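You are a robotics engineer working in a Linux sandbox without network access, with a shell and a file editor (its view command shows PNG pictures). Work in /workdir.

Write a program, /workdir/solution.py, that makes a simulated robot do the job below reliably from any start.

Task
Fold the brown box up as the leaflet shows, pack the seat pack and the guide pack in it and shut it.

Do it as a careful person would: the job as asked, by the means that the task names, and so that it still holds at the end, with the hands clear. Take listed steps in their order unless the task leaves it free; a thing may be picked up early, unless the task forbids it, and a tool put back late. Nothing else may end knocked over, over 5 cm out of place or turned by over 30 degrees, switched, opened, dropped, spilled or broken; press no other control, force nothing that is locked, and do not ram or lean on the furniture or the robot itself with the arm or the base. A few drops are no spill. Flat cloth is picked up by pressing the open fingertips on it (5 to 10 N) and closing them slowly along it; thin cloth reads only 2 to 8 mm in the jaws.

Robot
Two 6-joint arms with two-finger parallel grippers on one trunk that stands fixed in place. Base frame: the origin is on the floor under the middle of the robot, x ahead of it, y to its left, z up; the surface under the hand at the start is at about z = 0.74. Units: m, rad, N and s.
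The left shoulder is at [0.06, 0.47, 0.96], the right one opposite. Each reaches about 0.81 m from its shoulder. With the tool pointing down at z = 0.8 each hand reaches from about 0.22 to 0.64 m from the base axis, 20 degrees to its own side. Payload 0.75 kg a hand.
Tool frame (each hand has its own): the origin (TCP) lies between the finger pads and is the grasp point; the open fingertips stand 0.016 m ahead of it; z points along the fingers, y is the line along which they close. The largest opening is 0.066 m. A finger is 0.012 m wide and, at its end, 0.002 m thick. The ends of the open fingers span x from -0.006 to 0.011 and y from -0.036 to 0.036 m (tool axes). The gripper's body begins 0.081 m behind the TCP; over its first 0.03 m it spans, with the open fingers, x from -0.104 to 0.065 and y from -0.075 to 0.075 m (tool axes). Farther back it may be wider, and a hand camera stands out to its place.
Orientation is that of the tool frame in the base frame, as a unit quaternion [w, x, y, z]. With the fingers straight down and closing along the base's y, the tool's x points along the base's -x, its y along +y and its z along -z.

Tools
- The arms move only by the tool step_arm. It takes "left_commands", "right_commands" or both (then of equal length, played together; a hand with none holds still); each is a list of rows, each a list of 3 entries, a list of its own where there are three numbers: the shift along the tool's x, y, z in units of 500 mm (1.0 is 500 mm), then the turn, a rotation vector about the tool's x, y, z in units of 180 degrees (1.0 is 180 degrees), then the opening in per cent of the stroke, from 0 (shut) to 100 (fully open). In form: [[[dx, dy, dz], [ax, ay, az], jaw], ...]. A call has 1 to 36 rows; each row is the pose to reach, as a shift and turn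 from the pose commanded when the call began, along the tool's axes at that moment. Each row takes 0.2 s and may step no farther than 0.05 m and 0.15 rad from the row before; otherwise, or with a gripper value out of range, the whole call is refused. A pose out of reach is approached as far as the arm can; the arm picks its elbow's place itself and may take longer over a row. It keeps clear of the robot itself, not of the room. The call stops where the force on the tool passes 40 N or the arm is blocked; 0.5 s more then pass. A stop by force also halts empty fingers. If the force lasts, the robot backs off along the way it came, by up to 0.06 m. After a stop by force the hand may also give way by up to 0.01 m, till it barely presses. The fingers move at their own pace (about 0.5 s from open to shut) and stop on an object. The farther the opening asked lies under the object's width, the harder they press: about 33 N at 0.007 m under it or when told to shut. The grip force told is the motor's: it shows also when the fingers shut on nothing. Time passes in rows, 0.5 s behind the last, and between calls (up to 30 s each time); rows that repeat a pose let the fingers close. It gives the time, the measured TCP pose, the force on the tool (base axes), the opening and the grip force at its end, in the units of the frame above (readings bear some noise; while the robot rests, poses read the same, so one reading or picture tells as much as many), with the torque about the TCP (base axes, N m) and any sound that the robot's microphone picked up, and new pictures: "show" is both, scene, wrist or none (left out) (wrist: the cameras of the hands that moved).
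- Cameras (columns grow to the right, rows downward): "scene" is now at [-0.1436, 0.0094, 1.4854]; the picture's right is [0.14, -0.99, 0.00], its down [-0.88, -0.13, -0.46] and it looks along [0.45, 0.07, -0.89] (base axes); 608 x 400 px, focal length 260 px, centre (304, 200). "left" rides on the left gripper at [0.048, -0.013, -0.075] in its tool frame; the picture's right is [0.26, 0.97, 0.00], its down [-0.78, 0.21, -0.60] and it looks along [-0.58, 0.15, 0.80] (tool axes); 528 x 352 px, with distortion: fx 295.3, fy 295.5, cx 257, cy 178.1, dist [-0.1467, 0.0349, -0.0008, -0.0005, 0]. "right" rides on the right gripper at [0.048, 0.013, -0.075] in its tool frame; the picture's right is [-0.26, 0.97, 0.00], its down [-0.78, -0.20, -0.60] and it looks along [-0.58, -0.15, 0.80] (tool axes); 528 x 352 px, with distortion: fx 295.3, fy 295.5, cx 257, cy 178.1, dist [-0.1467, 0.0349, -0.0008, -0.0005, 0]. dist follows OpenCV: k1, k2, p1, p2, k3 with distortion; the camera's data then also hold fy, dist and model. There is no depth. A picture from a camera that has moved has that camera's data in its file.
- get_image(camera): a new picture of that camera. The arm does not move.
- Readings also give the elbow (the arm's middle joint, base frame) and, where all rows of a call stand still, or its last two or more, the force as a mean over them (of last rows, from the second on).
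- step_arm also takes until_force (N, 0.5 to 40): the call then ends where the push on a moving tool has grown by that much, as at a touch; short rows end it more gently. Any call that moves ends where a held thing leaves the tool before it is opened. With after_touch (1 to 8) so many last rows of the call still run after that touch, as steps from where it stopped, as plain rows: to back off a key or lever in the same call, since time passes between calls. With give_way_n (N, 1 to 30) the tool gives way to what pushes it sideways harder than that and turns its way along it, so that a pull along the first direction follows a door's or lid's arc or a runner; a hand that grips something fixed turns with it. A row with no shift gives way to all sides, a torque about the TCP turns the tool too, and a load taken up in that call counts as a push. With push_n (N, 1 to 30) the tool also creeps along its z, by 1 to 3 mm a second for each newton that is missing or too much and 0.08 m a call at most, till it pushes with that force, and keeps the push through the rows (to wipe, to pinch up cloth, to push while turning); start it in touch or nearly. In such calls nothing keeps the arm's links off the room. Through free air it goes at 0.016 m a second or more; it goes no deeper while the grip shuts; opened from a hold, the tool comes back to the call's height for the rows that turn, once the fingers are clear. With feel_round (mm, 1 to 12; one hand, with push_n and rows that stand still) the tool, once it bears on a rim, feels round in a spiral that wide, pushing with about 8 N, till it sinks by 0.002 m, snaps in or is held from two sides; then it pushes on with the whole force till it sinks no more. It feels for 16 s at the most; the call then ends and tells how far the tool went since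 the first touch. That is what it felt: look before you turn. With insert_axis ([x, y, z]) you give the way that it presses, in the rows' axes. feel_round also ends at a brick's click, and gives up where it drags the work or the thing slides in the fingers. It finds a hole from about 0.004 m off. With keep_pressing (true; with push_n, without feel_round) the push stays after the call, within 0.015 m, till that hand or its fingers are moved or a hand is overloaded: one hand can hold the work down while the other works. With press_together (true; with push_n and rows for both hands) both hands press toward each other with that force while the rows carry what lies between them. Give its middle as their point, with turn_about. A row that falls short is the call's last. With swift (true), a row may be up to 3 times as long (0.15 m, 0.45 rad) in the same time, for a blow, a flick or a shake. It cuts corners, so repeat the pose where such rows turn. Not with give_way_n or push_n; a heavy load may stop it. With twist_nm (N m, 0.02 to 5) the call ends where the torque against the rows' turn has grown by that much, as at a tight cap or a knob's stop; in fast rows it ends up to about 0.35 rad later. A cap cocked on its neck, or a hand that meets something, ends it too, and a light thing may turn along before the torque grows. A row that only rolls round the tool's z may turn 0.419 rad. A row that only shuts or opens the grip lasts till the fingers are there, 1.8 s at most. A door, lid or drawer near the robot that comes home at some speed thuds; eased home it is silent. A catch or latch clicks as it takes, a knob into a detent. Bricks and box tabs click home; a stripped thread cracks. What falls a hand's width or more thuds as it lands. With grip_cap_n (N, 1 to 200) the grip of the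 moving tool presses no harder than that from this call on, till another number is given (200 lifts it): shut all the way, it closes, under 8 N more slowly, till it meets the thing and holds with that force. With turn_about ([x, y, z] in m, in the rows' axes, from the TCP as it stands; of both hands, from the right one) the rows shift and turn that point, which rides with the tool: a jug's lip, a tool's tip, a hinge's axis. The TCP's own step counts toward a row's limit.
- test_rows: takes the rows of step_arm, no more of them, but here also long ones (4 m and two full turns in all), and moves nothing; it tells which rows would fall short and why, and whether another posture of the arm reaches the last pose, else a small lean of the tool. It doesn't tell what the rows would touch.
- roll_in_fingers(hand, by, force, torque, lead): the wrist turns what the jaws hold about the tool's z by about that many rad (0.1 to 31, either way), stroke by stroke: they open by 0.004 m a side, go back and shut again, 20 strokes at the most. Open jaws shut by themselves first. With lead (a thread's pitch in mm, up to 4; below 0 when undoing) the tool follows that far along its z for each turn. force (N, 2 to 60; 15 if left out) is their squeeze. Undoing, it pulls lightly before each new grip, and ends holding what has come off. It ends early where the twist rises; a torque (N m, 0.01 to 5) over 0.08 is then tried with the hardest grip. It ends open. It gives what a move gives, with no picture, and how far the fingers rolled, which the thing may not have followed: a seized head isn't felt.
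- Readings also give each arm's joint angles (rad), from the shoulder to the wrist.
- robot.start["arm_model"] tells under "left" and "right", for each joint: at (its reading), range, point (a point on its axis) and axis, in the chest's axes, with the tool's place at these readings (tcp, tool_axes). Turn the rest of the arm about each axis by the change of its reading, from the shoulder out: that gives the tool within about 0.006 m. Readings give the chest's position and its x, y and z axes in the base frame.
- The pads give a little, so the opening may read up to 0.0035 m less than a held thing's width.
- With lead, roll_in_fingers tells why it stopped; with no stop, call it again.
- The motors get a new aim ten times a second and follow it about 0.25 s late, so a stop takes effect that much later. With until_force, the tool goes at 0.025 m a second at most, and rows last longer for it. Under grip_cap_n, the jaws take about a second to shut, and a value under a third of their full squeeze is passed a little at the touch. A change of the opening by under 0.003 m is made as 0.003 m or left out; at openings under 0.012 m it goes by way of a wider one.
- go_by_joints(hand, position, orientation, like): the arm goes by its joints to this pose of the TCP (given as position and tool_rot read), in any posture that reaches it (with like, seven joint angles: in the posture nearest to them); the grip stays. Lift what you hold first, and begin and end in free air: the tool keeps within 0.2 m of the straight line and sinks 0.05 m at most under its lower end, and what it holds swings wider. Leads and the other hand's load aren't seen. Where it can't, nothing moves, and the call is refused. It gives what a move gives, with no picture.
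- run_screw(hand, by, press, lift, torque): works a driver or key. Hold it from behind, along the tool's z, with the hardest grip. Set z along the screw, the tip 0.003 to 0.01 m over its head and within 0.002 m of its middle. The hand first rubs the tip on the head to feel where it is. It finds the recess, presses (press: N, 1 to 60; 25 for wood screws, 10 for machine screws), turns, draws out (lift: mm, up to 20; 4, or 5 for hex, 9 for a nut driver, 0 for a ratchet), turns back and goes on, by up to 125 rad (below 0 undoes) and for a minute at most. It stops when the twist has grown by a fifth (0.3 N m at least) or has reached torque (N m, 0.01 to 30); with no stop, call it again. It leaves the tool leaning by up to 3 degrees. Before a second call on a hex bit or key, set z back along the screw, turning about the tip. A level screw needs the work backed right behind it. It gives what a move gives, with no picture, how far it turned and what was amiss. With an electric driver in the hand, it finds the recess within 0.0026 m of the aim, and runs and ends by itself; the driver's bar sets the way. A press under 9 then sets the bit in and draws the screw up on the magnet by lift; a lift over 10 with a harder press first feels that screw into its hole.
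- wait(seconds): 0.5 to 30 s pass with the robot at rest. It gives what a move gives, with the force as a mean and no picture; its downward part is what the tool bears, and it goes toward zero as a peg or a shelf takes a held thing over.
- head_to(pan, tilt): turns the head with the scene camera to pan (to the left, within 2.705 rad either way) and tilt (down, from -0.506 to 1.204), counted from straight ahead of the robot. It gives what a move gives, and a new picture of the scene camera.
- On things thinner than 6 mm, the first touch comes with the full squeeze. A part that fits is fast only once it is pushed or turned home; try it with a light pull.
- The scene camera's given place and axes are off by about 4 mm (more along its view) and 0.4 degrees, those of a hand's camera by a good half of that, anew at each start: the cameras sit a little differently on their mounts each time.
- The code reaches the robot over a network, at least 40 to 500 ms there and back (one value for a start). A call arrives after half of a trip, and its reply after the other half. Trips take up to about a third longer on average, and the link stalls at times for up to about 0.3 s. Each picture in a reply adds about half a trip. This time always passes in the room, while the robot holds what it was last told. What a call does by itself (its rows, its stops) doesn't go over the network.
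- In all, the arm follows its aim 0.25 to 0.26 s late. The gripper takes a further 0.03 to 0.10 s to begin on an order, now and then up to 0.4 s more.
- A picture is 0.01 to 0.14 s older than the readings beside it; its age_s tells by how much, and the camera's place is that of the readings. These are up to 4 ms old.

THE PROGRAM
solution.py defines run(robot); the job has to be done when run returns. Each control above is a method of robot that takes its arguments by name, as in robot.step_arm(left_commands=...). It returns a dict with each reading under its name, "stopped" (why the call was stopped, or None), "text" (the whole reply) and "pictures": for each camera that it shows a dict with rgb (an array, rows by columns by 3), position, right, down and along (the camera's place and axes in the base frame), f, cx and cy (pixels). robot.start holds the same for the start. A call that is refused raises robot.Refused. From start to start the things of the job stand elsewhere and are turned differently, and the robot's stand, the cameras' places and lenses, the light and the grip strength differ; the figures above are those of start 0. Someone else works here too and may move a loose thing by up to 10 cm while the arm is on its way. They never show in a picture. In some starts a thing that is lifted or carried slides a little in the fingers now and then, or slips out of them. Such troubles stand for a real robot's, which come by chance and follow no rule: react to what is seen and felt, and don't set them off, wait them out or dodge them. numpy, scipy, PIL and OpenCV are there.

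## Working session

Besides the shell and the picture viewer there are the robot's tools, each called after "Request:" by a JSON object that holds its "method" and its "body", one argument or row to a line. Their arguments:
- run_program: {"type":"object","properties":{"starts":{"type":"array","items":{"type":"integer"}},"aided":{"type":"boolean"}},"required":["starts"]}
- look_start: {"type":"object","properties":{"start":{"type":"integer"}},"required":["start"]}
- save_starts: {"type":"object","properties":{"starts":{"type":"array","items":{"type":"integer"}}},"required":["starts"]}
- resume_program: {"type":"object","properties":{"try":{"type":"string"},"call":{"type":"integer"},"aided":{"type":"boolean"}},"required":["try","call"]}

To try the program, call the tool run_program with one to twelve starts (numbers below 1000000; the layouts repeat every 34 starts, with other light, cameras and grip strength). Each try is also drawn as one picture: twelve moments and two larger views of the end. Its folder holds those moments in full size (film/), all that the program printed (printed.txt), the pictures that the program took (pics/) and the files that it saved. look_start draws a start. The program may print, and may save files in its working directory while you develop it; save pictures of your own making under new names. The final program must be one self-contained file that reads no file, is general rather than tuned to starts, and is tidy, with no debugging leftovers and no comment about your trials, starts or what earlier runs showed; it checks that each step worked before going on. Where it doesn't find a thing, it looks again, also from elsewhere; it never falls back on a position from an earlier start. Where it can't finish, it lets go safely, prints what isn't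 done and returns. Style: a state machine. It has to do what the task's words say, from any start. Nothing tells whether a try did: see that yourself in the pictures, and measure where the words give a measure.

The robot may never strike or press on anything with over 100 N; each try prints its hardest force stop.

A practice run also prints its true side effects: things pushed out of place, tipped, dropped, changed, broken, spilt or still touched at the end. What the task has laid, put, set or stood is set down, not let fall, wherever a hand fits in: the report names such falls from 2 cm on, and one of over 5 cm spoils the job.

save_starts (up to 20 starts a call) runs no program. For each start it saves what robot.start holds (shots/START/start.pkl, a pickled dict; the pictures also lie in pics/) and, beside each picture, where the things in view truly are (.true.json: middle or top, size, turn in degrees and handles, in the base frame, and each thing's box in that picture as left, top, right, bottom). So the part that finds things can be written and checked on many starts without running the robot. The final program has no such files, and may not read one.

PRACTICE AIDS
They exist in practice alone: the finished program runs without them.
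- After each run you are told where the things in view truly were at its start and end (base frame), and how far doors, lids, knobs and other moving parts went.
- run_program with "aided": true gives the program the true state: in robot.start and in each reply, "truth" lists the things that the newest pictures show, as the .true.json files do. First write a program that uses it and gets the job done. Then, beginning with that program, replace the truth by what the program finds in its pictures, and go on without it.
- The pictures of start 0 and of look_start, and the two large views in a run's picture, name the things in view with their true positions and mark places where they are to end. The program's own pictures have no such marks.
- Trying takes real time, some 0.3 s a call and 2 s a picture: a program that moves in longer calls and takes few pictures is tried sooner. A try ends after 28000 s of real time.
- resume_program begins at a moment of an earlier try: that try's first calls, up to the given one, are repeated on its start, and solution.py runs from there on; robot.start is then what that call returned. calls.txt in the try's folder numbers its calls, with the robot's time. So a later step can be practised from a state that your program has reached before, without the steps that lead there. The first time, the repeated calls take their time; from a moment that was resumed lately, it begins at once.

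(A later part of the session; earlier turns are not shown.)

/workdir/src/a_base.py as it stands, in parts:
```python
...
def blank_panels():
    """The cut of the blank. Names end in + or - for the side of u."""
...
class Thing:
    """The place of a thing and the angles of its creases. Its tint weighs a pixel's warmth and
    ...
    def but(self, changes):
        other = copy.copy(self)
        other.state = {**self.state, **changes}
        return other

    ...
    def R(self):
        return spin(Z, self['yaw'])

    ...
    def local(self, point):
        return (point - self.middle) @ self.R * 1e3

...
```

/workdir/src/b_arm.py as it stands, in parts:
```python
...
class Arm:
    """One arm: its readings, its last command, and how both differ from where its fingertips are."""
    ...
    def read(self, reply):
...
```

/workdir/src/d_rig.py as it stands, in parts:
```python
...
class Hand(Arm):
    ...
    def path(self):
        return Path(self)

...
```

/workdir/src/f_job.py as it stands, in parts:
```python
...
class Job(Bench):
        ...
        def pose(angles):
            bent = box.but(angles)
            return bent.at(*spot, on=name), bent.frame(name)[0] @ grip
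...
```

```bash
cd /workdir; grep -n '^##' runs/055_start12/out.txt; sed -n '/raise_sides/,$p' runs/055_start12/out.txt | cut -c1-170 | head -90
```

```text
1:## 0 look t 0 real 0 box[529 -181 -178]  
5:## 5 calibrate t 4 real 6  
34:## 49 clear_table t 56 real 69  
37:## 52 turn_blank t 58 real 72  
88:## 114 raise_sides t 189 real 274  
217:## 272 raise_sides t 489 real 661  
276:## 340 raise_sides t 656 real 859  
363:## 446 fold_ears t 937 real 1188  
408:## 503 crease_front t 1108 real 1407  
409:## end 503 t 1108 real 1407   [-0.9 -0.4 0.6 3.2 -1.3 -0.7] [-0.6 -0.1 0.2 0.6 -0.1 -3.0]
## 114 raise_sides t 189 real 274  
  m 115 press.approach r[-0.7 -67.3 40.4] e[-1 -0 -1] F[-0 1 -3] w65.9  
 v 117 press.approach brown sr ok 0.98/294 s0 moved[-0 0 0] err[2.2 -1.5 -0.4]  |  
  m 118 slide.press r[-2.1 -60.3 0.6] e[-2 -0 -1] F[-1 -1 -4] w65.9  
  m 119 slide.drag r[-109.2 98.0 0.4] e[-2 -1 -0] F[-1 5 -19] w65.9 box[397 -112 1]  
  m 120 slide.drag r[-109.1 97.7 0.3] e[0 -0 -0] F[0 0 -13] w65.9  
 v 121 slide.drag brown s ok 0.98/128 s0 moved[2 -2 0] err[2.8 -1.4 -0.1]  |  
  m 122 slide.lift r[-3.1 -57.6 69.2] e[1 0 -1] F[0 0 0] w65.9  
 v 124 raise_sides.slide brown sr ok 0.98/231 s0 moved[-0 -0 -0] err[3.2 -1.1 -0.5]  |  
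  m 125 pinch.approach r[94.4 -24.2 22.1] e[-2 -4 -8] F[-0 -0 1] w65.9  
 v 127 pinch.approach brown sr ok 0.92/250 s0 moved[-0 -0 -0] err[2.8 -1.3 -0.6]  |  
  m 128 raise_sides.pinch r[93.8 -20.4 -2.2] e[-2 -0 -2] F[0 -1 -10] w65.9  
  m 129 raise_sides.pinch r[90.1 -20.9 -2.2] e[-3 -1 -0] F[-4 2 -17] w62.9 box[394 -113 1]  
  m 130 raise_sides.pinch r[85.6 -21.1 5.5] e[-6 -1 -1] F[-0 4 -6] w61.4 box[391 -112 0] side+ 21 
  m 131 raise_sides.pinch r[80.1 -20.6 16.2] e[-4 -1 -0] F[-0 3 -3] w53.6 side+ 54 
  m 132 raise_sides.pinch r[87.6 -19.8 97.8] e[-1 0 -2] F[-3 -3 10] w65.9 box[388 -114 0] side+ 23 
 v 134 raise_sides.pinch brown sr ok 0.98/239 s1 moved[-9 -1 -0] err[2.5 -1.4 -0.3]  |  
  m 135 pinch.approach r[93.5 -19.1 43.8] e[-1 1 -1] F[0 -0 -6] w65.9  
 v 137 pinch.approach brown sr ok 0.97/230 s0 moved[0 -0 0] err[2.7 -1.4 -0.3]  |  
  m 138 raise_sides.pinch r[92.2 -21.1 -1.5] e[-1 -1 -2] F[1 0 -13] w65.9  
  m 139 raise_sides.pinch r[89.7 -21.0 -1.2] e[-1 -1 0] F[-2 1 -16] w59.9  
  m 140 raise_sides.pinch r[86.5 -20.9 5.9] e[-1 -1 -0] F[-1 2 -5] w56.2 side+ 45 
  m 141 raise_sides.pinch r[76.7 -21.4 12.9] e[-2 -1 -1] F[-0 1 -9] w42.2 side+ 88 
  m 142 raise_sides.pinch r[69.0 -21.7 6.6] e[-0 -2 -1] F[-1 1 -5] w20.7 side+ 117 
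  m 143 raise_sides.pinch r[86.4 -20.5 98.7] e[-1 -0 -2] F[-1 -1 5] w65.5 box[384 -114 0] side+ 59 
 v 145 raise_sides.pinch brown sr ok 0.98/231 s1 moved[-4 -1 -0] err[2.9 -1.4 -0.4]  |  
  m 146 pinch.approach r[75.3 -21.0 64.4] e[-1 -1 -3] F[-2 -1 1] w65.5  
 v 148 pinch.approach brown sr ok 0.99/226 s0 moved[0 0 -0] err[3.0 -1.4 -0.4]  |  
  m 149 raise_sides.pinch r[73.3 -21.8 -1.6] e[-2 -2 -2] F[1 -0 -9] w65.9  
  m 150 raise_sides.pinch r[69.7 -21.5 -1.6] e[-1 -2 -0] F[1 -0 -10] w57.7 side+ 62 
  m 151 raise_sides.pinch r[60.8 -21.7 4.0] e[0 -2 -0] F[1 2 -5] w40.0 side+ 104 
  m 152 raise_sides.pinch r[53.7 -22.0 9.0] e[-1 -2 -1] F[-1 2 -2] w29.6 side+ 134 
  m 153 raise_sides.pinch r[53.4 -22.0 8.6] e[2 -2 1] F[-1 2 -2] w25.5 side+ 138 fe+ -7 be+ -7 
  m 155 raise_sides.pinch r[67.9 -21.3 99.8] e[-1 -1 -0] F[-3 -2 11] w65.9 box[382 -114 0] side+ 84 fe+ -1 be+ -1 
 v 157 raise_sides.pinch brown sr ok 0.99/222 s1 moved[-2 -0 0] err[2.9 -1.6 -0.2]  |  
  m 158 press.approach r[0.2 -18.3 42.6] e[0 -1 1] F[1 3 -7] w65.9  
 v 160 press.approach brown sr ok 0.96/195 s0 moved[0 0 -0] err[3.1 -1.3 -0.3]  |  
  m 161 slide.press r[-0.0 -10.2 0.8] e[-0 -0 -1] F[-1 -1 -12] w65.9  
  m 162 slide.drag r[13.8 -6.9 0.8] e[-2 -2 0] F[5 3 -11] w65.9 box[395 -111 1]  
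  m 163 slide.drag r[14.7 -6.9 0.7] e[1 0 -0] F[-1 -1 -10] w65.9  
 v 164 slide.drag brown s ok 0.99/116 s0 moved[-1 0 -0] err[2.3 -1.4 -0.4]  |  
  m 165 slide.lift r[1.0 -9.3 69.2] e[-0 1 -2] F[-1 -2 7] w65.9  
 v 167 raise_sides.slide brown sr ok 0.95/214 s0 moved[-0 -0 0] err[2.6 -1.4 -0.4]  |  
  m 168 pinch.approach r[-98.5 -18.8 30.9] e[-2 1 1] F[2 0 -11] w65.9  
 v 170 pinch.approach brown sr ok 0.83/173 s0 moved[-0 0 -0] err[2.6 -1.4 -0.4]  |  
  m 171 raise_sides.pinch r[-95.9 -20.8 -1.8] e[-0 -1 -2] F[-2 -1 -15] w65.9  
  m 172 raise_sides.pinch r[-90.8 -21.7 -1.7] e[2 -2 0] F[5 1 -20] w60.7 box[398 -112 0]  
  m 173 raise_sides.pinch r[-82.3 -24.1 4.0] e[9 -4 -3] F[-1 -3 6] w44.0 box[398 -114 1]  
  m 174 raise_sides.pinch r[-77.9 -24.8 11.3] e[6 -5 -6] F[3 0 -0] w39.2  
  m 175 raise_sides.pinch r[-88.8 -18.9 102.1] e[0 1 2] F[1 2 -7] w65.5 box[400 -113 1]  
 v 177 raise_sides.pinch brown sr ok 0.87/171 s0 moved[4 -1 0] err[2.5 -1.2 -0.6]  |  
  m 178 pinch.approach r[-97.3 -21.1 29.9] e[-1 -1 1] F[0 0 -3] w65.5  
 v 180 pinch.approach brown sr ok 0.83/176 s0 moved[0 -0 0] err[2.6 -1.3 -0.6]  |  
  m 181 raise_sides.pinch r[-96.8 -20.7 -1.8] e[-1 -1 -2] F[-2 -2 -13] w65.9  
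  m 182 raise_sides.pinch r[-92.3 -23.0 -2.0] e[1 -3 -0] F[4 -1 -17] w57.7 box[402 -114 1]  
  m 183 raise_sides.pinch r[-83.1 -24.9 3.9] e[9 -5 -3] F[1 -0 -2] w44.4 box[405 -115 2]  
  m 184 raise_sides.pinch r[-78.4 -25.2 11.2] e[6 -5 -6] F[3 -0 0] w39.2  
  m 185 raise_sides.pinch r[-87.9 -19.0 102.9] e[1 1 2] F[1 2 -10] w65.9 box[409 -113 1]  
 v 187 raise_sides.pinch brown sr ok 0.90/175 s0 moved[9 -0 1] err[2.9 -1.2 -0.4]  |  
  m 188 pinch.approach r[-97.6 -21.2 31.3] e[-1 -1 2] F[0 1 -0] w65.9  
 v 190 pinch.approach brown sr ok 0.85/186 s0 moved[-0 -0 0] err[2.9 -1.3 -0.3]  |  
  m 191 raise_sides.pinch r[-97.3 -21.6 -1.6] e[-2 -2 -2] F[0 1 -21] w65.9  
  m 192 raise_sides.pinch r[-89.8 -23.3 -1.8] e[3 -3 -0] F[3 0 -13] w57.3 box[414 -114 1]  
  m 193 raise_sides.pinch r[-82.4 -25.2 3.8] e[9 -5 -3] F[-1 -1 -4] w43.7  
  m 194 raise_sides.pinch r[-77.5 -25.7 10.9] e[7 -6 -6] F[2 -1 -0] w38.1 box[414 -116 2]  
  m 195 raise_sides.pinch r[-87.3 -18.4 103.1] e[2 2 2] F[1 2 -11] w65.9 box[418 -113 2]  
 v 197 raise_sides.pinch brown sr ok 0.92/212 s0 moved[9 -0 0] err[2.6 -1.4 -0.3]  |  
  m 198 press.approach r[-0.5 -17.9 42.1] e[-1 -1 1] F[2 2 -4] w65.9  
 v 200 press.approach brown sr ok 0.96/234 s0 moved[0 -0 -0] err[2.9 -1.5 -0.3]  |  
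  m 201 slide.press r[0.5 -11.2 0.7] e[1 -1 -1] F[-1 -1 -9] w65.9  
  m 202 slide.drag r[-19.2 -9.4 0.3] e[1 -3 -0] F[-3 4 -22] w65.9 box[399 -111 1]  
  m 203 slide.drag r[-19.3 -9.7 0.3] e[-0 -0 0] F[0 0 -15] w65.9  
 v 204 slide.drag brown s ok 0.99/119 s0 moved[0 0 0] err[2.6 -1.7 -0.5]  |  
  m 205 slide.lift r[-0.4 -13.1 70.6] e[-1 -1 0] F[-3 -2 7] w65.9  
 v 207 raise_sides.slide brown sr ok 0.96/216 s0 moved[0 -0 0] err[2.8 -1.1 -0.3]  |  
  m 208 pinch.approach r[-94.5 -18.4 31.6] e[2 2 1] F[2 2 -16] w65.9  
 v 210 pinch.approach brown sr ok 0.80/184 s0 moved[-0 -0 -0] err[2.6 -1.2 -0.3]  |  
  m 211 raise_sides.pinch r[-96.4 -20.8 -1.5] e[-1 -1 -1] F[-2 -1 -16] w65.9  
  m 212 raise_sides.pinch r[-91.5 -23.3 -1.6] e[1 -3 -0] F[5 0 -19] w58.5 box[401 -113 2]  
  m 213 raise_sides.pinch r[-83.3 -23.9 3.9] e[8 -4 -3] F[0 -2 5] w43.7  
  m 214 raise_sides.pinch r[-78.3 -24.8 11.0] e[6 -5 -6] F[3 -1 3] w38.5  
  m 215 raise_sides.pinch r[-87.4 -19.4 102.5] e[2 1 2] F[-0 1 -4] w65.5 box[405 -113 2]  
 v 217 raise_sides.pinch brown sr ok 0.88/178 s0 moved[6 -1 0] err[2.7 -1.5 -0.5]  |  
  m 218 pinch.approach r[-95.4 -18.2 29.7] e[1 2 -0] F[2 2 -18] w65.5  
 v 220 pinch.approach brown sr ok 0.84/183 s0 moved[0 -0 0] err[2.9 -1.6 -0.5]  |  
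  m 221 raise_sides.pinch r[-96.2 -20.2 -1.8] e[-1 -0 -2] F[-2 -2 -19] w65.9  
  m 222 raise_sides.pinch r[-91.3 -22.7 -1.8] e[2 -3 -0] F[4 -1 -25] w59.6 box[408 -115 2]  
  m 223 raise_sides.pinch r[-82.2 -24.0 3.7] e[9 -4 -3] F[-1 -2 -2] w44.0  
  m 224 raise_sides.pinch r[-77.9 -24.6 11.0] e[6 -5 -6] F[2 -2 3] w38.9 box[408 -116 2]  
  m 225 raise_sides.pinch r[-87.9 -19.2 101.5] e[1 1 1] F[0 2 -8] w65.9 box[412 -114 2]  
```

```bash
cd /workdir; sed -n '217,409p' runs/055_start12/out.txt | grep -v "approach" | cut -c1-150 | awk 'NR<=135' | grep -v "slide.lift\|slide.press"
```

```text
## 272 raise_sides t 489 real 661  
  m 276 raise_sides.pinch r[-78.3 -16.8 6.0] e[-3 3 6] F[-0 -2 -12] w65.9 box[417 -113 1] side- 46 
  m 277 raise_sides.pinch r[-78.2 -22.7 5.8] e[-7 -3 -0] F[1 -0 -5] w56.2  
  m 278 raise_sides.pinch r[-64.8 -20.2 15.3] e[-4 -0 4] F[2 -0 5] w38.5 box[436 -114 -1] side- 51 
  m 279 raise_sides.pinch r[-51.4 -20.8 18.7] e[3 -1 1] F[-1 -3 4] w29.6 box[458 -116 -2]  
  m 280 raise_sides.pinch r[-47.5 -18.5 19.8] e[5 1 4] F[-0 -2 -0] w24.1 box[463 -112 -2]  
  m 282 raise_sides.pinch r[-66.1 -15.8 126.3] e[3 4 19] F[1 2 -9] w65.9 box[455 -110 1] side- 46 
 v 284 raise_sides.pinch brown sr ok 0.97/180 s6 moved[48 -0 -2] err[2.3 -1.8 -0.3] side+ 86/83 |  
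  m 289 slide.drag r[-68.2 -11.3 0.9] e[-10 -4 -8] F[-9 -6 -11] w65.9 box[404 -112 4]  
  m 290 slide.drag r[-69.3 -11.5 1.1] e[-1 -0 0] F[-1 -1 -12] w65.9  
 v 291 slide.drag brown s ok 0.97/123 s2 moved[17 1 3] err[2.8 -1.4 -0.5] side+ 86/83 |  
 v 294 raise_sides.slide brown sr ok 0.95/242 s0 moved[-0 0 0] err[3.1 -1.5 -0.2] side+ 86/83 |  
  m 298 raise_sides.pinch r[-86.0 -18.5 7.4] e[-2 1 7] F[10 10 -35] w65.9 box[407 -113 3]  
  m 299 raise_sides.pinch r[-87.9 -23.2 7.7] e[-8 -3 0] F[0 -1 -3] w54.0  
  m 300 raise_sides.pinch r[-75.6 -21.1 16.9] e[-3 -1 3] F[0 -2 7] w44.0 box[418 -114 3] side- 51 
  m 301 raise_sides.pinch r[-56.1 -19.9 20.3] e[4 0 3] F[1 -1 2] w24.1 box[448 -113 1] side- 58 
  m 302 raise_sides.pinch r[-53.1 -18.7 21.7] e[5 1 6] F[1 -1 -3] w21.5 box[450 -110 2] side- 60 
  m 304 raise_sides.pinch r[-74.2 -15.8 126.8] e[3 4 18] F[-6 -6 3] w65.5 box[443 -109 4] side- 47 
 v 306 raise_sides.pinch brown sr ok 0.97/176 s4 moved[41 3 -1] err[2.7 -1.9 -0.4] side+ 86/83 |  
  m 311 slide.drag r[-58.0 -8.3 1.3] e[-11 -3 -7] F[-25 -22 19] w65.9 box[403 -112 6]  
  m 312 slide.drag r[-59.5 -9.6 1.1] e[-2 -1 -0] F[-15 -14 12] w65.9 box[401 -113 6]  
 v 313 slide.drag brown s ok 0.99/118 s2 moved[17 0 4] err[3.0 -1.4 -0.4] side+ 86/83 |  
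  m 314 slide.drag r[-25.8 3.2 7.3] e[-4 4 6] F[-9 -8 -3] w65.5 box[392 -176 6]  
  m 315 slide.drag r[-30.1 0.1 4.1] e[-4 -3 -3] F[3 2 -13] w65.5  
 v 316 slide.drag brown s ok 1.00/83 s12 moved[4 -68 5] err[3.0 -0.8 -0.6] side+ 86/83 |  
  m 317 slide.drag r[-2.5 132.4 10.2] e[-4 3 6] F[-4 -3 -2] w65.5  
  m 318 slide.drag r[-4.4 129.0 7.3] e[-2 -3 -3] F[1 1 -10] w65.5  
 v 319 slide.drag brown s ok 0.85/52 s12 moved[-1 -66 5] err[1.5 -0.0 -0.4] side+ 86/83 |  
 v 322 raise_sides.slide brown sr ok 0.93/174 s0 moved[0 -1 -0] err[1.9 -0.9 -0.4] side+ 86/83 |  
  m 327 slide.drag r[5.5 65.4 16.3] e[-5 5 7] F[-4 -4 -4] w65.5  
  m 328 slide.drag r[-0.9 60.8 11.2] e[-6 -5 -5] F[-0 -1 -10] w65.5  
 v 329 slide.drag brown s ok 0.99/91 s12 moved[6 -67 5] err[2.4 -0.9 -0.5] side+ 86/83 |  
  m 330 slide.drag r[13.7 130.6 18.1] e[-3 4 7] F[-4 -4 -4] w65.5  
  m 331 slide.drag r[11.2 126.6 14.9] e[-2 -4 -3] F[3 3 -8] w65.5  
 v 332 slide.drag brown s ok 0.94/67 s12 moved[-1 -67 5] err[1.5 -0.7 -0.3] side+ 86/83 |  
  m 333 slide.drag r[34.6 192.7 19.8] e[-3 2 5] F[1 2 -6] w65.5  
  m 334 slide.drag r[31.5 187.5 14.1] e[-3 -5 -6] F[1 1 -9] w65.5  
 v 335 slide.drag brown s FAIL 0.06/66 s1 moved[0 0 0] err[2.4 62.6 -5.7] side+ 86/83 |  
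raise_sides: the brown box is not where it was
  m 336 recover.release l[-49.3 318.1 259.2] e[4 0 10] F[-1 -1 -2] w40.0  
  m 337 recover.release r[14.4 118.6 77.1] e[3 2 15] F[-4 -5 5] w40.0  
  m 338 recover.watch l[-50.2 318.0 206.3] e[3 -2 8] F[1 -2 -17] w65.9  
  m 339 recover.watch r[-55.8 -319.2 202.9] e[1 0 5] F[-39 -7 35] w65.9  
 v 340 recover.find brown s ok 1.00/171 s0 moved[-1 -2 1] err[2.6 -1.2 -0.6] side+ 86/83 |  
## 340 raise_sides t 656 real 859  
  m 345 slide.drag r[5.6 59.6 4.5] e[-6 3 1] F[-0 1 -4] w65.9  
  m 346 slide.drag r[3.6 56.5 2.6] e[-2 -3 -2] F[0 1 -6] w65.9  
 v 347 slide.drag brown s ok 0.98/91 s12 moved[3 -66 4] err[2.5 -0.8 -0.6] side+ 86/83 |  
  m 348 slide.drag r[14.3 123.5 1.9] e[-6 2 -1] F[-1 -0 0] w65.9 box[393 -170 6]  
  m 349 slide.drag r[13.5 120.6 0.4] e[-1 -3 -1] F[-1 0 -6] w65.9  
 v 350 slide.drag brown s ok 0.94/53 s9 moved[1 -59 4] err[3.0 -0.8 -0.6] side+ 86/83 |  
  m 351 slide.drag r[29.5 171.7 0.0] e[-3 -1 -0] F[-0 1 2] w65.9 box[401 -118 5]  
  m 352 slide.drag r[29.3 171.2 -0.4] e[-0 -1 -0] F[-3 -2 0] w65.9  
 v 353 slide.drag brown s ok 1.00/46 s1 moved[3 -7 4] err[1.4 -0.6 0.1] side+ 86/83 |  
 v 356 raise_sides.slide brown sr ok 0.91/141 s1 moved[1 -0 -0] err[2.5 -0.7 -0.2] side+ 86/83 |  
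  m 360 raise_sides.pinch r[-84.7 -21.6 -0.0] e[-2 -2 -0] F[-2 -2 -10] w65.9 box[405 -119 5] side- 46 
  m 361 raise_sides.pinch r[-83.1 -24.0 -0.8] e[-4 -4 -1] F[-0 1 -12] w53.3 box[404 -120 5]  
  m 362 raise_sides.pinch r[-74.4 -24.5 4.6] e[-3 -4 -2] F[-0 -1 8] w42.5 box[409 -120 5] side- 69 
  m 363 raise_sides.pinch r[-57.1 -23.8 7.2] e[3 -4 -2] F[2 -1 4] w24.4 box[432 -116 6] side- 89 
  m 364 raise_sides.pinch r[-54.3 -22.9 5.8] e[3 -3 -2] F[2 1 -1] w17.4 box[434 -115 6] side- 98 
  m 366 raise_sides.pinch r[-73.0 -16.9 113.6] e[3 3 12] F[0 -1 -7] w65.9 box[436 -115 6] side- 59 
 v 368 raise_sides.pinch brown sr ok 0.98/165 s3 moved[35 3 1] err[2.4 -1.5 -0.2] side+ 86/83 |  
  m 373 slide.drag r[-46.2 -3.3 0.6] e[-4 -1 -1] F[-3 2 -16] w65.9 box[393 -112 6]  
  m 374 slide.drag r[-46.8 -4.3 0.6] e[-1 -1 -0] F[-1 -1 2] w65.9  
 v 375 slide.drag brown s ok 0.99/105 s0 moved[-1 -1 4] err[2.9 -1.3 -0.3] side+ 86/83 |  
  m 376 slide.drag r[-3.3 -7.1 1.2] e[-4 1 1] F[1 2 -12] w65.9 box[395 -144 6]  
  m 377 slide.drag r[-4.0 -7.8 0.8] e[-1 -1 -0] F[-1 -0 -4] w65.9  
 v 378 slide.drag brown s ok 0.98/103 s4 moved[3 -35 4] err[3.0 -1.3 -0.5] side+ 86/83 |  
  m 379 slide.drag r[-2.9 61.1 1.6] e[-6 2 1] F[0 1 -1] w65.9 box[394 -118 7]  
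  m 380 slide.drag r[-3.7 59.0 0.5] e[-1 -2 -1] F[-0 1 -7] w65.9  
 v 381 slide.drag brown s ok 0.99/92 s1 moved[4 -9 5] err[3.5 -1.1 -0.6] side+ 86/83 |  
 v 384 raise_sides.slide brown sr ok 0.95/224 s0 moved[-1 -1 0] err[2.8 -1.0 -0.3] side+ 86/83 |  
  m 388 raise_sides.pinch r[-78.5 -20.6 1.2] e[-3 -1 1] F[0 1 -19] w65.9 box[405 -120 5] side- 46 
  m 389 raise_sides.pinch r[-77.9 -24.3 -0.6] e[-7 -4 -2] F[1 1 -11] w57.0  
  m 390 raise_sides.pinch r[-64.6 -24.3 4.1] e[-4 -4 -3] F[0 -0 5] w36.3 box[419 -118 6] side- 64 
  m 391 raise_sides.pinch r[-53.6 -23.0 9.1] e[1 -3 -4] F[2 -1 5] w30.0 box[433 -115 6] side- 78 
  m 392 raise_sides.pinch r[-50.5 -23.0 9.0] e[2 -3 -2] F[1 -0 -0] w21.5 side- 89 
  m 394 raise_sides.pinch r[-66.9 -16.3 114.2] e[2 4 11] F[3 2 -15] w65.9 box[437 -113 6] side- 59 
 v 396 raise_sides.pinch brown sr ok 0.99/163 s5 moved[43 5 -1] err[2.7 -1.6 -0.5] side+ 86/83 |  
  m 401 slide.drag r[-45.7 -5.4 0.7] e[-3 -2 -0] F[-4 1 -14] w65.9 box[394 -113 6]  
  m 402 slide.drag r[-46.5 -6.1 0.5] e[-1 -1 -0] F[-1 -1 -6] w65.9  
 v 403 slide.drag brown s ok 1.00/107 s0 moved[-0 -2 4] err[2.8 -1.3 -0.4] side+ 86/83 |  
  m 404 slide.drag r[-5.5 -5.2 1.0] e[-6 1 0] F[1 1 -6] w65.9 box[392 -148 6]  
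  m 405 slide.drag r[-5.8 -5.8 0.6] e[-0 -1 -0] F[-1 -1 -5] w65.9  
 v 406 slide.drag brown s ok 0.98/99 s5 moved[1 -39 5] err[2.7 -1.2 -0.3] side+ 86/83 |  
  m 407 slide.drag r[6.7 67.9 0.8] e[-5 1 0] F[1 1 -8] w65.9 box[395 -123 7]  
  m 408 slide.drag r[6.5 67.3 0.4] e[-0 -1 -0] F[-2 -1 -5] w65.9  
 v 409 slide.drag brown s ok 1.00/88 s1 moved[2 -14 5] err[3.0 -1.0 -0.5] side+ 86/83 |  
 v 412 raise_sides.slide brown sr ok 0.92/223 s0 moved[-1 -1 0] err[2.5 -1.2 -0.3] side+ 86/83 |  
  m 416 raise_sides.pinch r[-78.3 -21.7 -0.8] e[-3 -2 -1] F[-2 -0 -13] w65.9 box[405 -126 5] side- 46 
  m 417 raise_sides.pinch r[-75.8 -22.6 -0.8] e[-4 -3 -0] F[-1 0 -13] w56.6 box[403 -127 5]  
  m 418 raise_sides.pinch r[-65.7 -22.7 4.1] e[-5 -3 -1] F[3 1 7] w37.4 side- 85 
  m 419 raise_sides.pinch r[-53.5 -23.1 9.1] e[1 -3 -2] F[4 1 2] w30.7 box[413 -126 6] side- 107 
  m 420 raise_sides.pinch r[-50.2 -22.3 7.2] e[2 -2 -1] F[3 1 0] w23.3 box[416 -125 6] side- 113 
  m 422 raise_sides.pinch r[-66.1 -16.3 112.4] e[3 4 11] F[2 1 -15] w65.9 box[419 -123 6] side- 66 
 v 424 raise_sides.pinch brown sr ok 0.97/184 s2 moved[24 1 -1] err[2.5 -1.2 -0.5] side+ 86/83 |  
  m 429 slide.drag r[-25.2 4.4 0.5] e[-2 -0 -1] F[-14 -7 3] w65.9 box[395 -111 5]  
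  m 430 slide.drag r[-25.6 3.8 0.3] e[-0 -1 -0] F[-7 -6 5] w65.9  
 v 431 slide.drag brown s ok 0.98/111 s0 moved[1 -2 3] err[3.0 -1.1 -0.6] side+ 86/83 |  
 v 434 raise_sides.slide brown sr ok 0.96/225 s0 moved[0 -0 0] err[3.2 -1.3 -0.6] side+ 86/83 |  
  m 438 raise_sides.pinch r[-77.2 -22.5 -0.7] e[-3 -2 -1] F[-4 -4 -2] w65.9  
  m 439 raise_sides.pinch r[-73.2 -23.1 -0.9] e[-4 -3 -0] F[-4 -3 -6] w53.6 box[393 -112 6]  
  m 440 raise_sides.pinch r[-64.8 -22.7 4.0] e[-4 -3 -1] F[6 4 6] w38.9 side- 99 
  m 441 raise_sides.pinch r[-52.9 -22.8 9.0] e[1 -3 -2] F[1 -2 4] w30.7 box[401 -110 6] side- 122 
  m 442 raise_sides.pinch r[-50.2 -22.1 7.7] e[1 -2 -1] F[-0 -2 2] w24.4 side- 134 
  m 444 raise_sides.pinch r[-65.5 -17.6 111.5] e[2 2 10] F[-5 -6 2] w65.5 box[405 -109 5] side- 80 
 v 446 raise_sides.pinch brown sr ok 0.97/210 s1 moved[10 2 0] err[2.6 -1.5 -0.4] side+ 86/83 |  
## 446 fold_ears t 937 real 1188  
  m 451 slide.drag r[-30.7 -92.1 0.6] e[-2 -2 -0] F[-30 -23 56] w65.9 box[386 -191 4]  
  m 452 slide.drag r[-31.2 -93.0 0.9] e[-1 -1 0] F[-6 -3 -2] w65.9  
 v 453 slide.drag brown s ok 0.99/104 s0 moved[-1 0 1] err[1.7 -0.7 -0.5] side+ 86/83 |  
  m 454 slide.drag r[-0.5 -10.9 0.8] e[-1 -0 -0] F[-12 -8 13] w65.5  
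  m 455 slide.drag r[-0.6 -11.1 0.6] e[-0 -0 -0] F[-8 -6 0] w65.9  
 v 456 slide.drag brown s ok 0.96/104 s0 moved[-1 -2 3] err[1.5 -0.7 -0.2] side+ 86/83 |  
  m 457 slide.drag r[-0.9 -9.5 1.0] e[-2 -0 0] F[-16 -11 6] w65.5  
  m 458 slide.drag r[-0.9 -9.7 0.7] e[-0 -0 -0] F[-10 -7 4] w65.9  
 v 459 slide.drag brown s ok 0.96/103 s0 moved[-1 -2 3] err[1.7 -0.6 -0.3] side+ 86/83 |  
 v 462 fold_ears.slide brown sr ok 0.95/206 s0 moved[0 -0 0] err[2.5 -1.0 -0.2] side+ 86/83 |  
  m 463 fold_ears.watch r[-65.8 -253.0 205.4] e[-2 1 7] F[-4 -2 -15] w65.5  
  m 468 fold_ears.press l[1.0 151.8 3.4] e[1 1 -1] F[1 -2 -6] w65.9  
```

```bash
cd /workdir; for s in 0 6 20; do echo == $s; sed -n '/raise_sides t/,/fold_ears t/p' runs/055_start$s/out.txt | grep "m .*raise_sides.pinch" | cut -c1-150 | sed 's/raise_sides.pinch//' | awk '{print}' | head -40; done
```

```text
== 0
  m 92  r[93.7 -21.4 0.2] e[-2 -1 0] F[2 1 -13] w66.0  
  m 93  r[90.2 -21.3 0.0] e[-3 -1 -0] F[-4 1 -16] w62.4  
  m 94  r[86.7 -21.6 7.8] e[-5 -2 -1] F[-2 2 -3] w61.0 box[392 -108 -6] side+ 21 
  m 95  r[75.8 -21.0 13.7] e[-8 -1 -5] F[0 2 -3] w41.0 side+ 14 
  m 96  r[88.7 -21.5 99.8] e[-0 -1 -3] F[-1 -0 3] w66.0  
  m 102  r[94.7 -21.3 0.5] e[-0 -1 0] F[1 -1 -10] w66.0  
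  m 103  r[91.4 -21.5 0.7] e[-0 -1 0] F[-3 0 -13] w60.2  
  m 104  r[89.0 -22.1 7.6] e[-1 -2 -1] F[-3 2 -0] w58.0 side+ 34 
  m 105  r[81.9 -21.6 17.1] e[0 -2 -0] F[-5 1 -1] w49.6 side+ 66 
  m 106  r[87.8 -20.4 99.3] e[-0 -0 -3] F[-1 0 0] w66.0 box[389 -108 -7] side+ 31 
  m 112  r[90.2 -21.3 0.4] e[-0 -1 0] F[2 1 -16] w66.0  
  m 113  r[84.5 -20.9 0.5] e[-2 -1 0] F[-0 1 -15] w52.0 side+ 44 
  m 114  r[82.6 -21.2 7.0] e[-1 -1 -1] F[-1 -0 -2] w48.8 side+ 63 
  m 115  r[74.1 -21.7 13.5] e[2 -2 -0] F[-5 -1 -2] w37.1 side+ 98 
  m 116  r[68.9 -22.9 9.5] e[2 -3 -1] F[-2 1 -7] w23.0 side+ 115 
  m 117  r[82.9 -21.5 99.9] e[-1 -1 -2] F[-3 -2 12] w65.5 box[383 -108 -7] side+ 58 
  m 123  r[75.4 -19.6 0.8] e[-1 0 0] F[2 -0 -15] w65.6  
  m 124  r[71.5 -19.4 1.2] e[-0 1 0] F[1 -1 -12] w57.1  
  m 125  r[62.3 -20.0 6.2] e[1 -0 -0] F[-1 -0 -6] w37.7 side+ 104 
  m 126  r[55.4 -20.4 11.9] e[0 -0 -0] F[-4 -1 2] w30.8 side+ 126 
  m 127  r[54.0 -21.0 10.3] e[2 -1 0] F[-2 0 -8] w24.0 side+ 138 fe+ -6 be+ -6 
  m 129  r[69.1 -20.5 100.7] e[-0 -0 -2] F[-2 -2 7] w65.6 box[379 -110 -7] side+ 84 fe+ -1 be+ -1 
  m 135  r[-96.1 -20.4 -0.3] e[-1 -0 -0] F[-2 -0 -19] w66.0  
  m 136  r[-90.2 -22.3 -0.3] e[3 -2 -0] F[3 -0 -15] w60.7 box[382 -113 -7]  
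  m 137  r[-86.0 -23.4 7.1] e[6 -3 -1] F[3 0 4] w59.3 box[386 -113 -6] side- 20 
  m 138  r[-76.8 -24.8 13.3] e[7 -5 -5] F[4 0 2] w40.1 box[383 -114 -6] side- 7 
  m 139  r[-88.4 -19.3 102.5] e[1 1 1] F[2 1 -6] w66.0 box[385 -112 -6]  
  m 145  r[-96.2 -20.7 0.3] e[-1 -1 0] F[-2 -1 -16] w66.0  
  m 146  r[-94.8 -20.9 0.2] e[-2 -1 -0] F[2 -1 -14] w61.0  
  m 147  r[-91.4 -21.9 7.6] e[-0 -2 -1] F[3 -2 13] w59.5 side- 27 
  m 148  r[-82.5 -22.0 17.5] e[1 -2 -1] F[7 1 1] w52.5 box[389 -113 -5] side- 59 
  m 149  r[-89.7 -19.4 102.9] e[-1 1 0] F[2 1 -4] w66.0 box[391 -113 -6] side- 26 
  m 155  r[-92.7 -20.0 0.6] e[-0 -0 0] F[-2 -0 -17] w66.0  
  m 156  r[-91.2 -20.7 0.9] e[-2 -1 0] F[2 -1 -15] w59.2 box[389 -114 -5]  
  m 157  r[-88.5 -20.9 7.5] e[-2 -1 -1] F[2 -2 7] w53.9 side- 51 
  m 158  r[-79.9 -20.9 14.0] e[-3 -1 -2] F[5 0 1] w39.8 side- 90 
  m 159  r[-73.7 -21.0 8.5] e[-5 -1 -1] F[6 1 -1] w20.4 side- 115 
  m 160  r[-86.0 -19.4 102.6] e[-0 1 0] F[1 1 -3] w65.6 box[398 -113 -6] side- 58 
  m 166  r[-76.3 -20.5 0.7] e[0 -1 0] F[-2 -0 -17] w65.8  
  m 167  r[-74.4 -21.2 0.8] e[-2 -1 0] F[-3 -1 -13] w58.3 box[396 -113 -6]  
== 6
  m 91  r[93.7 -20.0 0.2] e[-2 -0 0] F[2 -0 -13] w66.0  
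  m 92  r[89.8 -20.4 0.1] e[-3 -0 -0] F[-4 1 -14] w63.2 box[391 -113 4]  
  m 93  r[86.4 -20.9 7.5] e[-5 -1 -1] F[0 3 -9] w61.6 box[388 -113 3] side+ 21 
  m 94  r[80.6 -21.3 18.1] e[-4 -1 -1] F[-2 2 -9] w55.1 side+ 55 
  m 95  r[88.3 -20.3 102.2] e[-1 -0 -0] F[-3 -2 7] w65.5 side+ 24 
  m 101  r[92.6 -22.1 1.0] e[-0 -2 1] F[2 1 -15] w65.8  
  m 102  r[90.0 -21.9 0.9] e[0 -2 -0] F[-3 0 -13] w59.8  
  m 103  r[86.3 -22.5 7.8] e[-1 -2 -1] F[-1 1 -5] w55.9 side+ 46 
  m 104  r[77.0 -23.1 14.4] e[-1 -3 -2] F[-1 2 -3] w40.8 box[387 -112 3] side+ 89 
  m 105  r[69.0 -23.2 8.4] e[0 -3 -2] F[-2 1 -3] w20.5 side+ 118 
  m 106  r[86.0 -19.6 103.4] e[-0 0 1] F[-2 -2 5] w66.0 box[383 -113 3] side+ 60 
  m 112  r[72.3 -20.2 0.7] e[-2 -0 0] F[3 1 -16] w66.0  
  m 113  r[68.4 -20.0 0.7] e[-2 0 -0] F[3 1 -18] w57.2 side+ 64 
  m 114  r[59.9 -20.6 5.8] e[-1 -1 -1] F[1 1 -9] w40.6 side+ 107 
  m 115  r[54.0 -21.7 11.2] e[-0 -2 -1] F[-2 1 2] w30.7 side+ 133 
  m 116  r[52.1 -22.2 10.4] e[1 -2 0] F[-2 1 -9] w26.0 side+ 140 fe+ -10 be+ -10 
  m 118  r[67.3 -20.7 101.7] e[-1 -1 -1] F[-3 -2 10] w66.0 box[381 -114 3] side+ 85 fe+ -7 be+ -7 
  m 134  r[-96.2 -20.6 -0.1] e[-1 -1 -0] F[-2 -1 -15] w66.0  
  m 135  r[-91.1 -23.2 0.0] e[2 -3 0] F[2 -1 -11] w58.2 box[400 -119 1]  
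  m 136  r[-85.6 -24.0 7.4] e[6 -4 -1] F[2 0 2] w56.4 box[405 -119 2] side- 19 
  m 137  r[-80.1 -23.9 17.3] e[4 -4 -1] F[5 -0 3] w51.7 side- 49 
  m 138  r[-89.1 -19.5 102.6] e[-0 1 1] F[2 2 -7] w66.0 side- 20 
  m 144  r[-92.6 -21.7 0.4] e[1 -2 0] F[-2 -0 -15] w66.0  
  m 145  r[-92.0 -22.1 0.4] e[-2 -2 -0] F[2 -0 -13] w61.4 box[403 -120 2]  
  m 146  r[-88.9 -21.7 8.1] e[-1 -2 -0] F[3 0 7] w58.0 side- 42 
  m 147  r[-80.1 -21.3 16.9] e[-1 -1 0] F[4 -1 -0] w47.6 side- 77 
  m 148  r[-72.1 -18.8 13.7] e[-3 1 4] F[6 1 -5] w36.4 box[430 -118 1] side- 59 
  m 149  r[-87.3 -20.0 103.0] e[-0 -0 1] F[2 1 -4] w65.8 side- 37 
  m 165  r[-88.2 -21.1 0.4] e[-0 -1 -0] F[-3 -1 -12] w66.0  
  m 166  r[-84.3 -22.1 0.5] e[-0 -2 0] F[-1 0 -13] w53.3 box[393 -118 1] side- 46 
  m 167  r[-81.3 -21.5 6.9] e[-2 -1 -1] F[-1 -2 3] w47.1 side- 70 
  m 168  r[-66.7 -21.0 9.1] e[-3 -1 -0] F[6 1 -0] w21.6 side- 125 
  m 169  r[-81.5 -20.2 102.8] e[-0 -0 1] F[0 1 -1] w65.8 box[397 -118 0] side- 63 
  m 175  r[-75.0 -22.1 0.3] e[-1 -2 -0] F[-2 1 -16] w66.0  
  m 176  r[-71.5 -22.3 0.5] e[-2 -2 0] F[-1 -0 -11] w55.4 box[396 -118 1]  
  m 177  r[-64.0 -22.2 5.9] e[-4 -2 -0] F[1 0 1] w39.5 side- 104 
  m 178  r[-56.5 -21.8 11.3] e[-3 -2 -1] F[6 1 3] w29.4 side- 132 
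  m 179  r[-53.2 -21.0 10.2] e[-2 -1 0] F[5 1 -4] w26.0 side- 140 fe- -10 be- -10 
  m 181  r[-67.9 -19.2 102.8] e[0 1 1] F[2 1 -8] w66.0 box[400 -116 1] side- 84 fe- -0 be- -0 
== 20
  m 141  r[93.9 -20.9 -2.9] e[-2 -1 -3] F[-0 -1 -6] w65.7  
  m 142  r[90.9 -20.7 -3.0] e[-2 -1 -0] F[-4 0 -15] w62.9 box[398 -116 5]  
  m 143  r[85.7 -20.7 4.9] e[-6 -1 -1] F[-0 1 -9] w61.6 box[394 -116 5] side+ 21 
  m 144  r[79.6 -20.1 15.4] e[-4 -0 -0] F[-1 2 -7] w54.5 side+ 54 
  m 145  r[88.5 -21.5 97.9] e[-1 -1 -1] F[-2 -1 7] w65.9 side+ 23 
  m 151  r[91.7 -20.9 -2.5] e[-1 -1 -3] F[2 -1 -14] w65.9  
  m 152  r[87.5 -20.7 -2.3] e[-2 -1 0] F[-1 1 -16] w60.8  
  m 153  r[85.1 -20.8 5.2] e[-2 -1 -0] F[2 2 -13] w56.6 box[392 -117 4] side+ 46 
  m 154  r[75.4 -20.4 12.1] e[-2 -0 -1] F[2 1 -10] w40.7 side+ 90 
  m 155  r[69.4 -21.5 6.0] e[1 -1 -0] F[-3 -0 -5] w20.3 box[389 -118 4] side+ 111 
  m 156  r[85.5 -21.0 97.0] e[-1 -1 -2] F[-3 -2 13] w65.9 box[385 -119 4] side+ 56 
  m 172  r[76.5 -21.4 -2.0] e[-1 -1 -2] F[2 0 -14] w65.9  
  m 173  r[72.2 -21.3 -2.2] e[-1 -1 -0] F[3 1 -18] w57.0 side+ 60 
  m 174  r[62.2 -21.3 3.4] e[0 -1 -0] F[-0 -0 -7] w37.6 side+ 105 
  m 175  r[55.7 -21.1 8.2] e[-0 -1 -1] F[0 1 -6] w27.9 side+ 134 
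  m 176  r[54.8 -21.4 7.6] e[1 -1 1] F[-1 1 -9] w23.4 side+ 140 fe+ -6 be+ -6 
  m 178  r[70.1 -21.0 98.9] e[-1 -1 -1] F[-1 -1 7] w65.9 box[398 -111 2] side+ 85 fe+ -8 be+ -8 
  m 184  r[-97.7 -21.3 -1.7] e[-2 -1 -2] F[-1 -1 -14] w65.9  
  m 185  r[-90.4 -23.5 -1.9] e[3 -3 -0] F[3 0 -12] w56.6 box[403 -113 2]  
  m 186  r[-86.6 -24.2 4.9] e[5 -4 -2] F[1 -1 0] w55.5 box[406 -113 2] side- 19 
  m 187  r[-78.5 -25.4 10.6] e[6 -5 -6] F[3 -1 3] w39.1 box[404 -114 2] side- 7 
  m 188  r[-89.1 -19.8 101.8] e[-0 0 1] F[1 1 -4] w65.5 box[408 -113 2]  
  m 194  r[-96.8 -21.2 -2.0] e[-1 -1 -2] F[-1 -0 -17] w65.9  
  m 195  r[-94.8 -21.7 -1.9] e[-2 -2 0] F[3 -0 -15] w59.7  
  m 196  r[-90.9 -22.2 5.3] e[0 -2 -1] F[2 -1 -0] w58.1 side- 27 
  m 197  r[-80.8 -22.4 14.4] e[2 -2 -2] F[5 -1 4] w52.4 box[412 -112 3] side- 58 
  m 198  r[-89.0 -19.0 100.7] e[-0 1 0] F[2 1 -8] w65.5 side- 25 
  m 204  r[-94.7 -21.3 -1.6] e[-2 -1 -2] F[-1 -1 -14] w65.9  
  m 205  r[-91.8 -22.0 -1.6] e[-2 -2 -0] F[4 0 -15] w57.4 box[411 -113 2]  
  m 206  r[-89.4 -22.0 5.3] e[-3 -2 -1] F[2 -1 4] w53.8 side- 47 
  m 207  r[-79.7 -21.9 12.0] e[-3 -2 -2] F[4 0 -2] w41.2 side- 87 
  m 208  r[-72.1 -21.5 5.7] e[-3 -2 -2] F[5 0 -2] w19.8 side- 116 
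  m 209  r[-85.4 -19.4 100.4] e[1 1 0] F[2 1 -8] w65.5 box[418 -111 2] side- 58 
  m 215  r[-76.9 -21.7 -1.6] e[-1 -2 -2] F[-2 -0 -16] w65.9  
  m 216  r[-74.4 -22.4 -1.4] e[-2 -2 0] F[-2 -1 -8] w56.4 box[415 -111 3]  
  m 217  r[-65.0 -22.3 3.5] e[-4 -2 -1] F[1 0 -3] w37.4 side- 103 
  m 218  r[-57.9 -22.0 8.2] e[-3 -2 -1] F[5 1 -2] w27.9 side- 132 
  m 219  r[-55.0 -21.2 7.2] e[-3 -1 -1] F[4 0 -3] w24.5 box[417 -110 3] side- 139 fe- -8 
  m 221  r[-70.1 -19.0 100.6] e[-0 1 0] F[2 0 -5] w65.9 box[422 -109 3] side- 84 fe- -1 
```

```bash
cd /workdir; sed -n '178,217p' runs/055_start12/out.txt | grep "m .*raise_sides.pinch" | cut -c1-150; cat > dev/rl.py <<'E'
import sys,glob,pickle,numpy as np
ns={}; exec(''.join(open(f).read() for f in sorted(glob.glob('/workdir/src/*.py'))),ns); globals().update(ns)
np.set_printoptions(suppress=True,linewidth=200,precision=2)
def load(f):
    out=[]; f=open(f,'rb')
    while True:
        try: out.append(pickle.load(f))
        except EOFError: return out
def rundir(r): return glob.glob('/workdir/runs/%s*'%r)[0]
class Run:
    def __init__(s,r):
        s.d=rundir(r); s.log={l[3]:l for l in load(s.d+'/log.pkl')}; s.fits=load(s.d+'/fits.pkl'); s.start=list(s.log.values())[0][2]
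    def snap(s,n): return [f for f in s.fits if f[0]<n][-1][4]
    def arm(s,n,h):
        a=Arm(s.start,h); vars(a).update(s.snap(n)['arms'][h]); a.read(s.log[n][2]); return a
    def box(s,n): return Thing('brown box',blank_panels(),(1,0)).but(s.snap(n)['things'][0])
E
cat > /tmp/a.py <<'E'
import sys; sys.path.insert(0,'/workdir/dev'); from rl import *
for r,cs in (('055_start12',[128,171,181,191,211,221]),('055_start0',[92,135,145]),('055_start6',[91,134]),('055_start20',[141,184,194])):
    R_=Run(r)
    for c in cs:
        t=''
        for n in range(c,c+3):
            a=R_.arm(n,'right'); b=R_.box(n); p,R=a.pose(); f=[b.local(p+R[:,1]*s*(a.width/2+1)*1e-3) for s in (1,-1)]; f.sort(key=lambda x:abs(x[0]))
            t+=' | tip %5.1f zi %4.1f zo %4.1f ui %5.1f uo %5.1f'%(np.degrees(np.arctan2(f[1][2]-f[0][2],abs(f[1][0]-f[0][0]))),f[0][2],f[1][2],f[0][0],f[1][0])
        print(r[4:],c,t, np.degrees(a.q).round())
E
python3 /tmp/a.py
```

```text
  m 231 raise_sides.pinch r[-96.0 -20.1 -1.7] e[-1 -0 -2] F[-1 -1 -16] w65.9  
  m 232 raise_sides.pinch r[-91.1 -23.6 -2.0] e[2 -4 -0] F[4 0 -21] w57.3 box[416 -117 2]  
  m 233 raise_sides.pinch r[-87.1 -23.4 5.2] e[5 -3 -2] F[3 -1 7] w56.2 box[419 -116 3] side- 19 
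  m 234 raise_sides.pinch r[-78.8 -24.3 11.6] e[5 -4 -5] F[2 -1 2] w40.7 box[417 -117 3] side- 4 
  m 235 raise_sides.pinch r[-88.1 -18.6 104.6] e[1 1 4] F[2 2 -10] w65.9 box[420 -115 2]  
  m 251 raise_sides.pinch r[-95.2 -21.2 -1.8] e[0 -1 -2] F[-2 -0 -17] w65.9  
  m 252 raise_sides.pinch r[-93.5 -21.3 -1.7] e[-1 -1 -0] F[3 1 -21] w61.8  
  m 253 raise_sides.pinch r[-91.6 -21.3 5.8] e[-1 -1 -1] F[4 -0 5] w60.3 side- 25 
  m 254 raise_sides.pinch r[-80.9 -21.5 15.9] e[2 -1 -1] F[6 -0 1] w54.4 box[403 -110 2] side- 57 
  m 255 raise_sides.pinch r[-87.9 -18.3 102.2] e[1 2 2] F[2 1 -9] w65.9 side- 24 
  m 261 raise_sides.pinch r[-93.0 -20.7 -1.4] e[-1 -1 -2] F[-3 -2 -14] w65.9  
  m 262 raise_sides.pinch r[-90.3 -21.1 -1.1] e[-1 -1 0] F[3 -1 -17] w59.6  
  m 263 raise_sides.pinch r[-87.9 -21.0 5.6] e[-1 -1 -1] F[2 -2 10] w55.9 side- 46 
  m 264 raise_sides.pinch r[-78.4 -21.2 12.4] e[-1 -1 -1] F[4 1 -2] w42.2 side- 88 
  m 265 raise_sides.pinch r[-69.8 -21.1 6.2] e[-1 -1 -2] F[2 -1 -4] w20.7 side- 118 
  m 266 raise_sides.pinch r[-84.0 -18.9 101.6] e[2 1 1] F[2 2 -11] w65.9 box[406 -110 2] side- 59 
start12 128  | tip  -1.9 zi -0.9 zo -3.2 ui  59.4 uo 127.3 | tip  -2.3 zi -0.7 zo -3.3 ui  57.3 uo 122.2 | tip  11.5 zi -0.7 zo 12.0 ui  54.1 uo 116.2 [ 42.  47.  76. -11.  49. -39.]
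start12 171  | tip  -1.5 zi -1.0 zo -2.8 ui -62.4 uo -130.3 | tip  -1.8 zi -0.8 zo -2.8 ui -59.9 uo -122.6 | tip  11.4 zi -0.5 zo  8.6 ui -60.2 uo -105.3 [ 49.  37.  95.  10.  55. -46.]
start12 181  | tip  -1.5 zi -0.9 zo -2.7 ui -62.8 uo -130.7 | tip  -2.1 zi -0.9 zo -3.1 ui -62.4 uo -122.1 | tip  11.7 zi -0.8 zo  8.6 ui -60.3 uo -105.7 [ 48.  38.  95.   9.  56. -46.]
start12 191  | tip  -1.3 zi -0.9 zo -2.4 ui -63.5 uo -131.4 | tip  -1.9 zi -0.9 zo -2.9 ui -60.2 uo -119.5 | tip  11.7 zi -0.8 zo  8.5 ui -60.1 uo -104.9 [ 47.  39.  93.   9.  57. -48.]
start12 211  | tip  -1.6 zi -0.5 zo -2.4 ui -62.9 uo -130.8 | tip  -1.9 zi -0.6 zo -2.5 ui -61.7 uo -122.2 | tip  11.5 zi -0.5 zo  8.6 ui -61.3 uo -106.1 [ 49.  38.  95.   9.  56. -47.]
start12 221  | tip  -1.6 zi -0.9 zo -2.7 ui -62.0 uo -129.9 | tip  -2.0 zi -0.7 zo -2.9 ui -60.3 uo -121.9 | tip  11.7 zi -0.9 zo  8.4 ui -59.5 uo -104.5 [ 48.  38.  94.   9.  57. -48.]
start0 92  | tip  -1.8 zi  1.1 zo -1.0 ui  60.2 uo 128.2 | tip  -2.2 zi  1.1 zo -1.3 ui  58.6 uo 122.9 | tip  12.0 zi  1.2 zo 14.3 ui  56.3 uo 118.0 [ 41.  47.  75. -10.  53. -33.]
start0 135  | tip  -1.8 zi  1.3 zo -0.9 ui -61.9 uo -129.9 | tip  -2.1 zi  1.3 zo -1.0 ui -58.6 uo -121.3 | tip  11.7 zi  1.3 zo 13.7 ui -55.6 uo -115.7 [ 50.  37.  95.  13.  58. -37.]
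start0 145  | tip  -1.8 zi  1.5 zo -0.6 ui -62.0 uo -130.0 | tip  -1.7 zi  1.3 zo -0.5 ui -63.1 uo -126.1 | tip  12.1 zi  1.4 zo 14.3 ui -61.2 uo -121.4 [ 50.  37.  95.  13.  58. -38.]
start6 91  | tip  -1.9 zi  1.4 zo -0.8 ui  60.0 uo 128.0 | tip  -2.3 zi  1.5 zo -1.1 ui  57.5 uo 122.7 | tip  11.7 zi  1.2 zo 14.1 ui  55.5 uo 117.8 [ 42.  47.  75. -11.  50. -42.]
start6 134  | tip  -1.8 zi  0.7 zo -1.4 ui -62.2 uo -130.1 | tip  -2.2 zi  0.9 zo -1.4 ui -60.9 uo -121.1 | tip  11.8 zi  1.1 zo 13.0 ui -56.9 uo -114.1 [ 48.  37.  95.   9.  58. -46.]
start20 141  | tip  -1.9 zi -2.3 zo -4.6 ui  59.4 uo 127.1 | tip  -2.3 zi -2.2 zo -4.9 ui  57.8 uo 122.7 | tip  11.7 zi -2.2 zo 10.7 ui  54.0 uo 116.3 [ 43.  46.  77. -11.  45. -43.]
start20 184  | tip  -1.3 zi -0.9 zo -2.4 ui -64.0 uo -131.9 | tip  -1.9 zi -0.9 zo -2.8 ui -61.4 uo -120.0 | tip  12.1 zi -1.0 zo 11.1 ui -58.7 uo -115.0 [ 50.  37.  97.   9.  53. -47.]
start20 194  | tip  -1.3 zi -1.3 zo -2.9 ui -63.1 uo -131.0 | tip  -1.4 zi -1.3 zo -2.7 ui -64.2 uo -125.9 | tip  12.6 zi -1.4 zo 11.8 ui -61.8 uo -120.4 [ 49.  38.  95.   9.  55. -47.]
```

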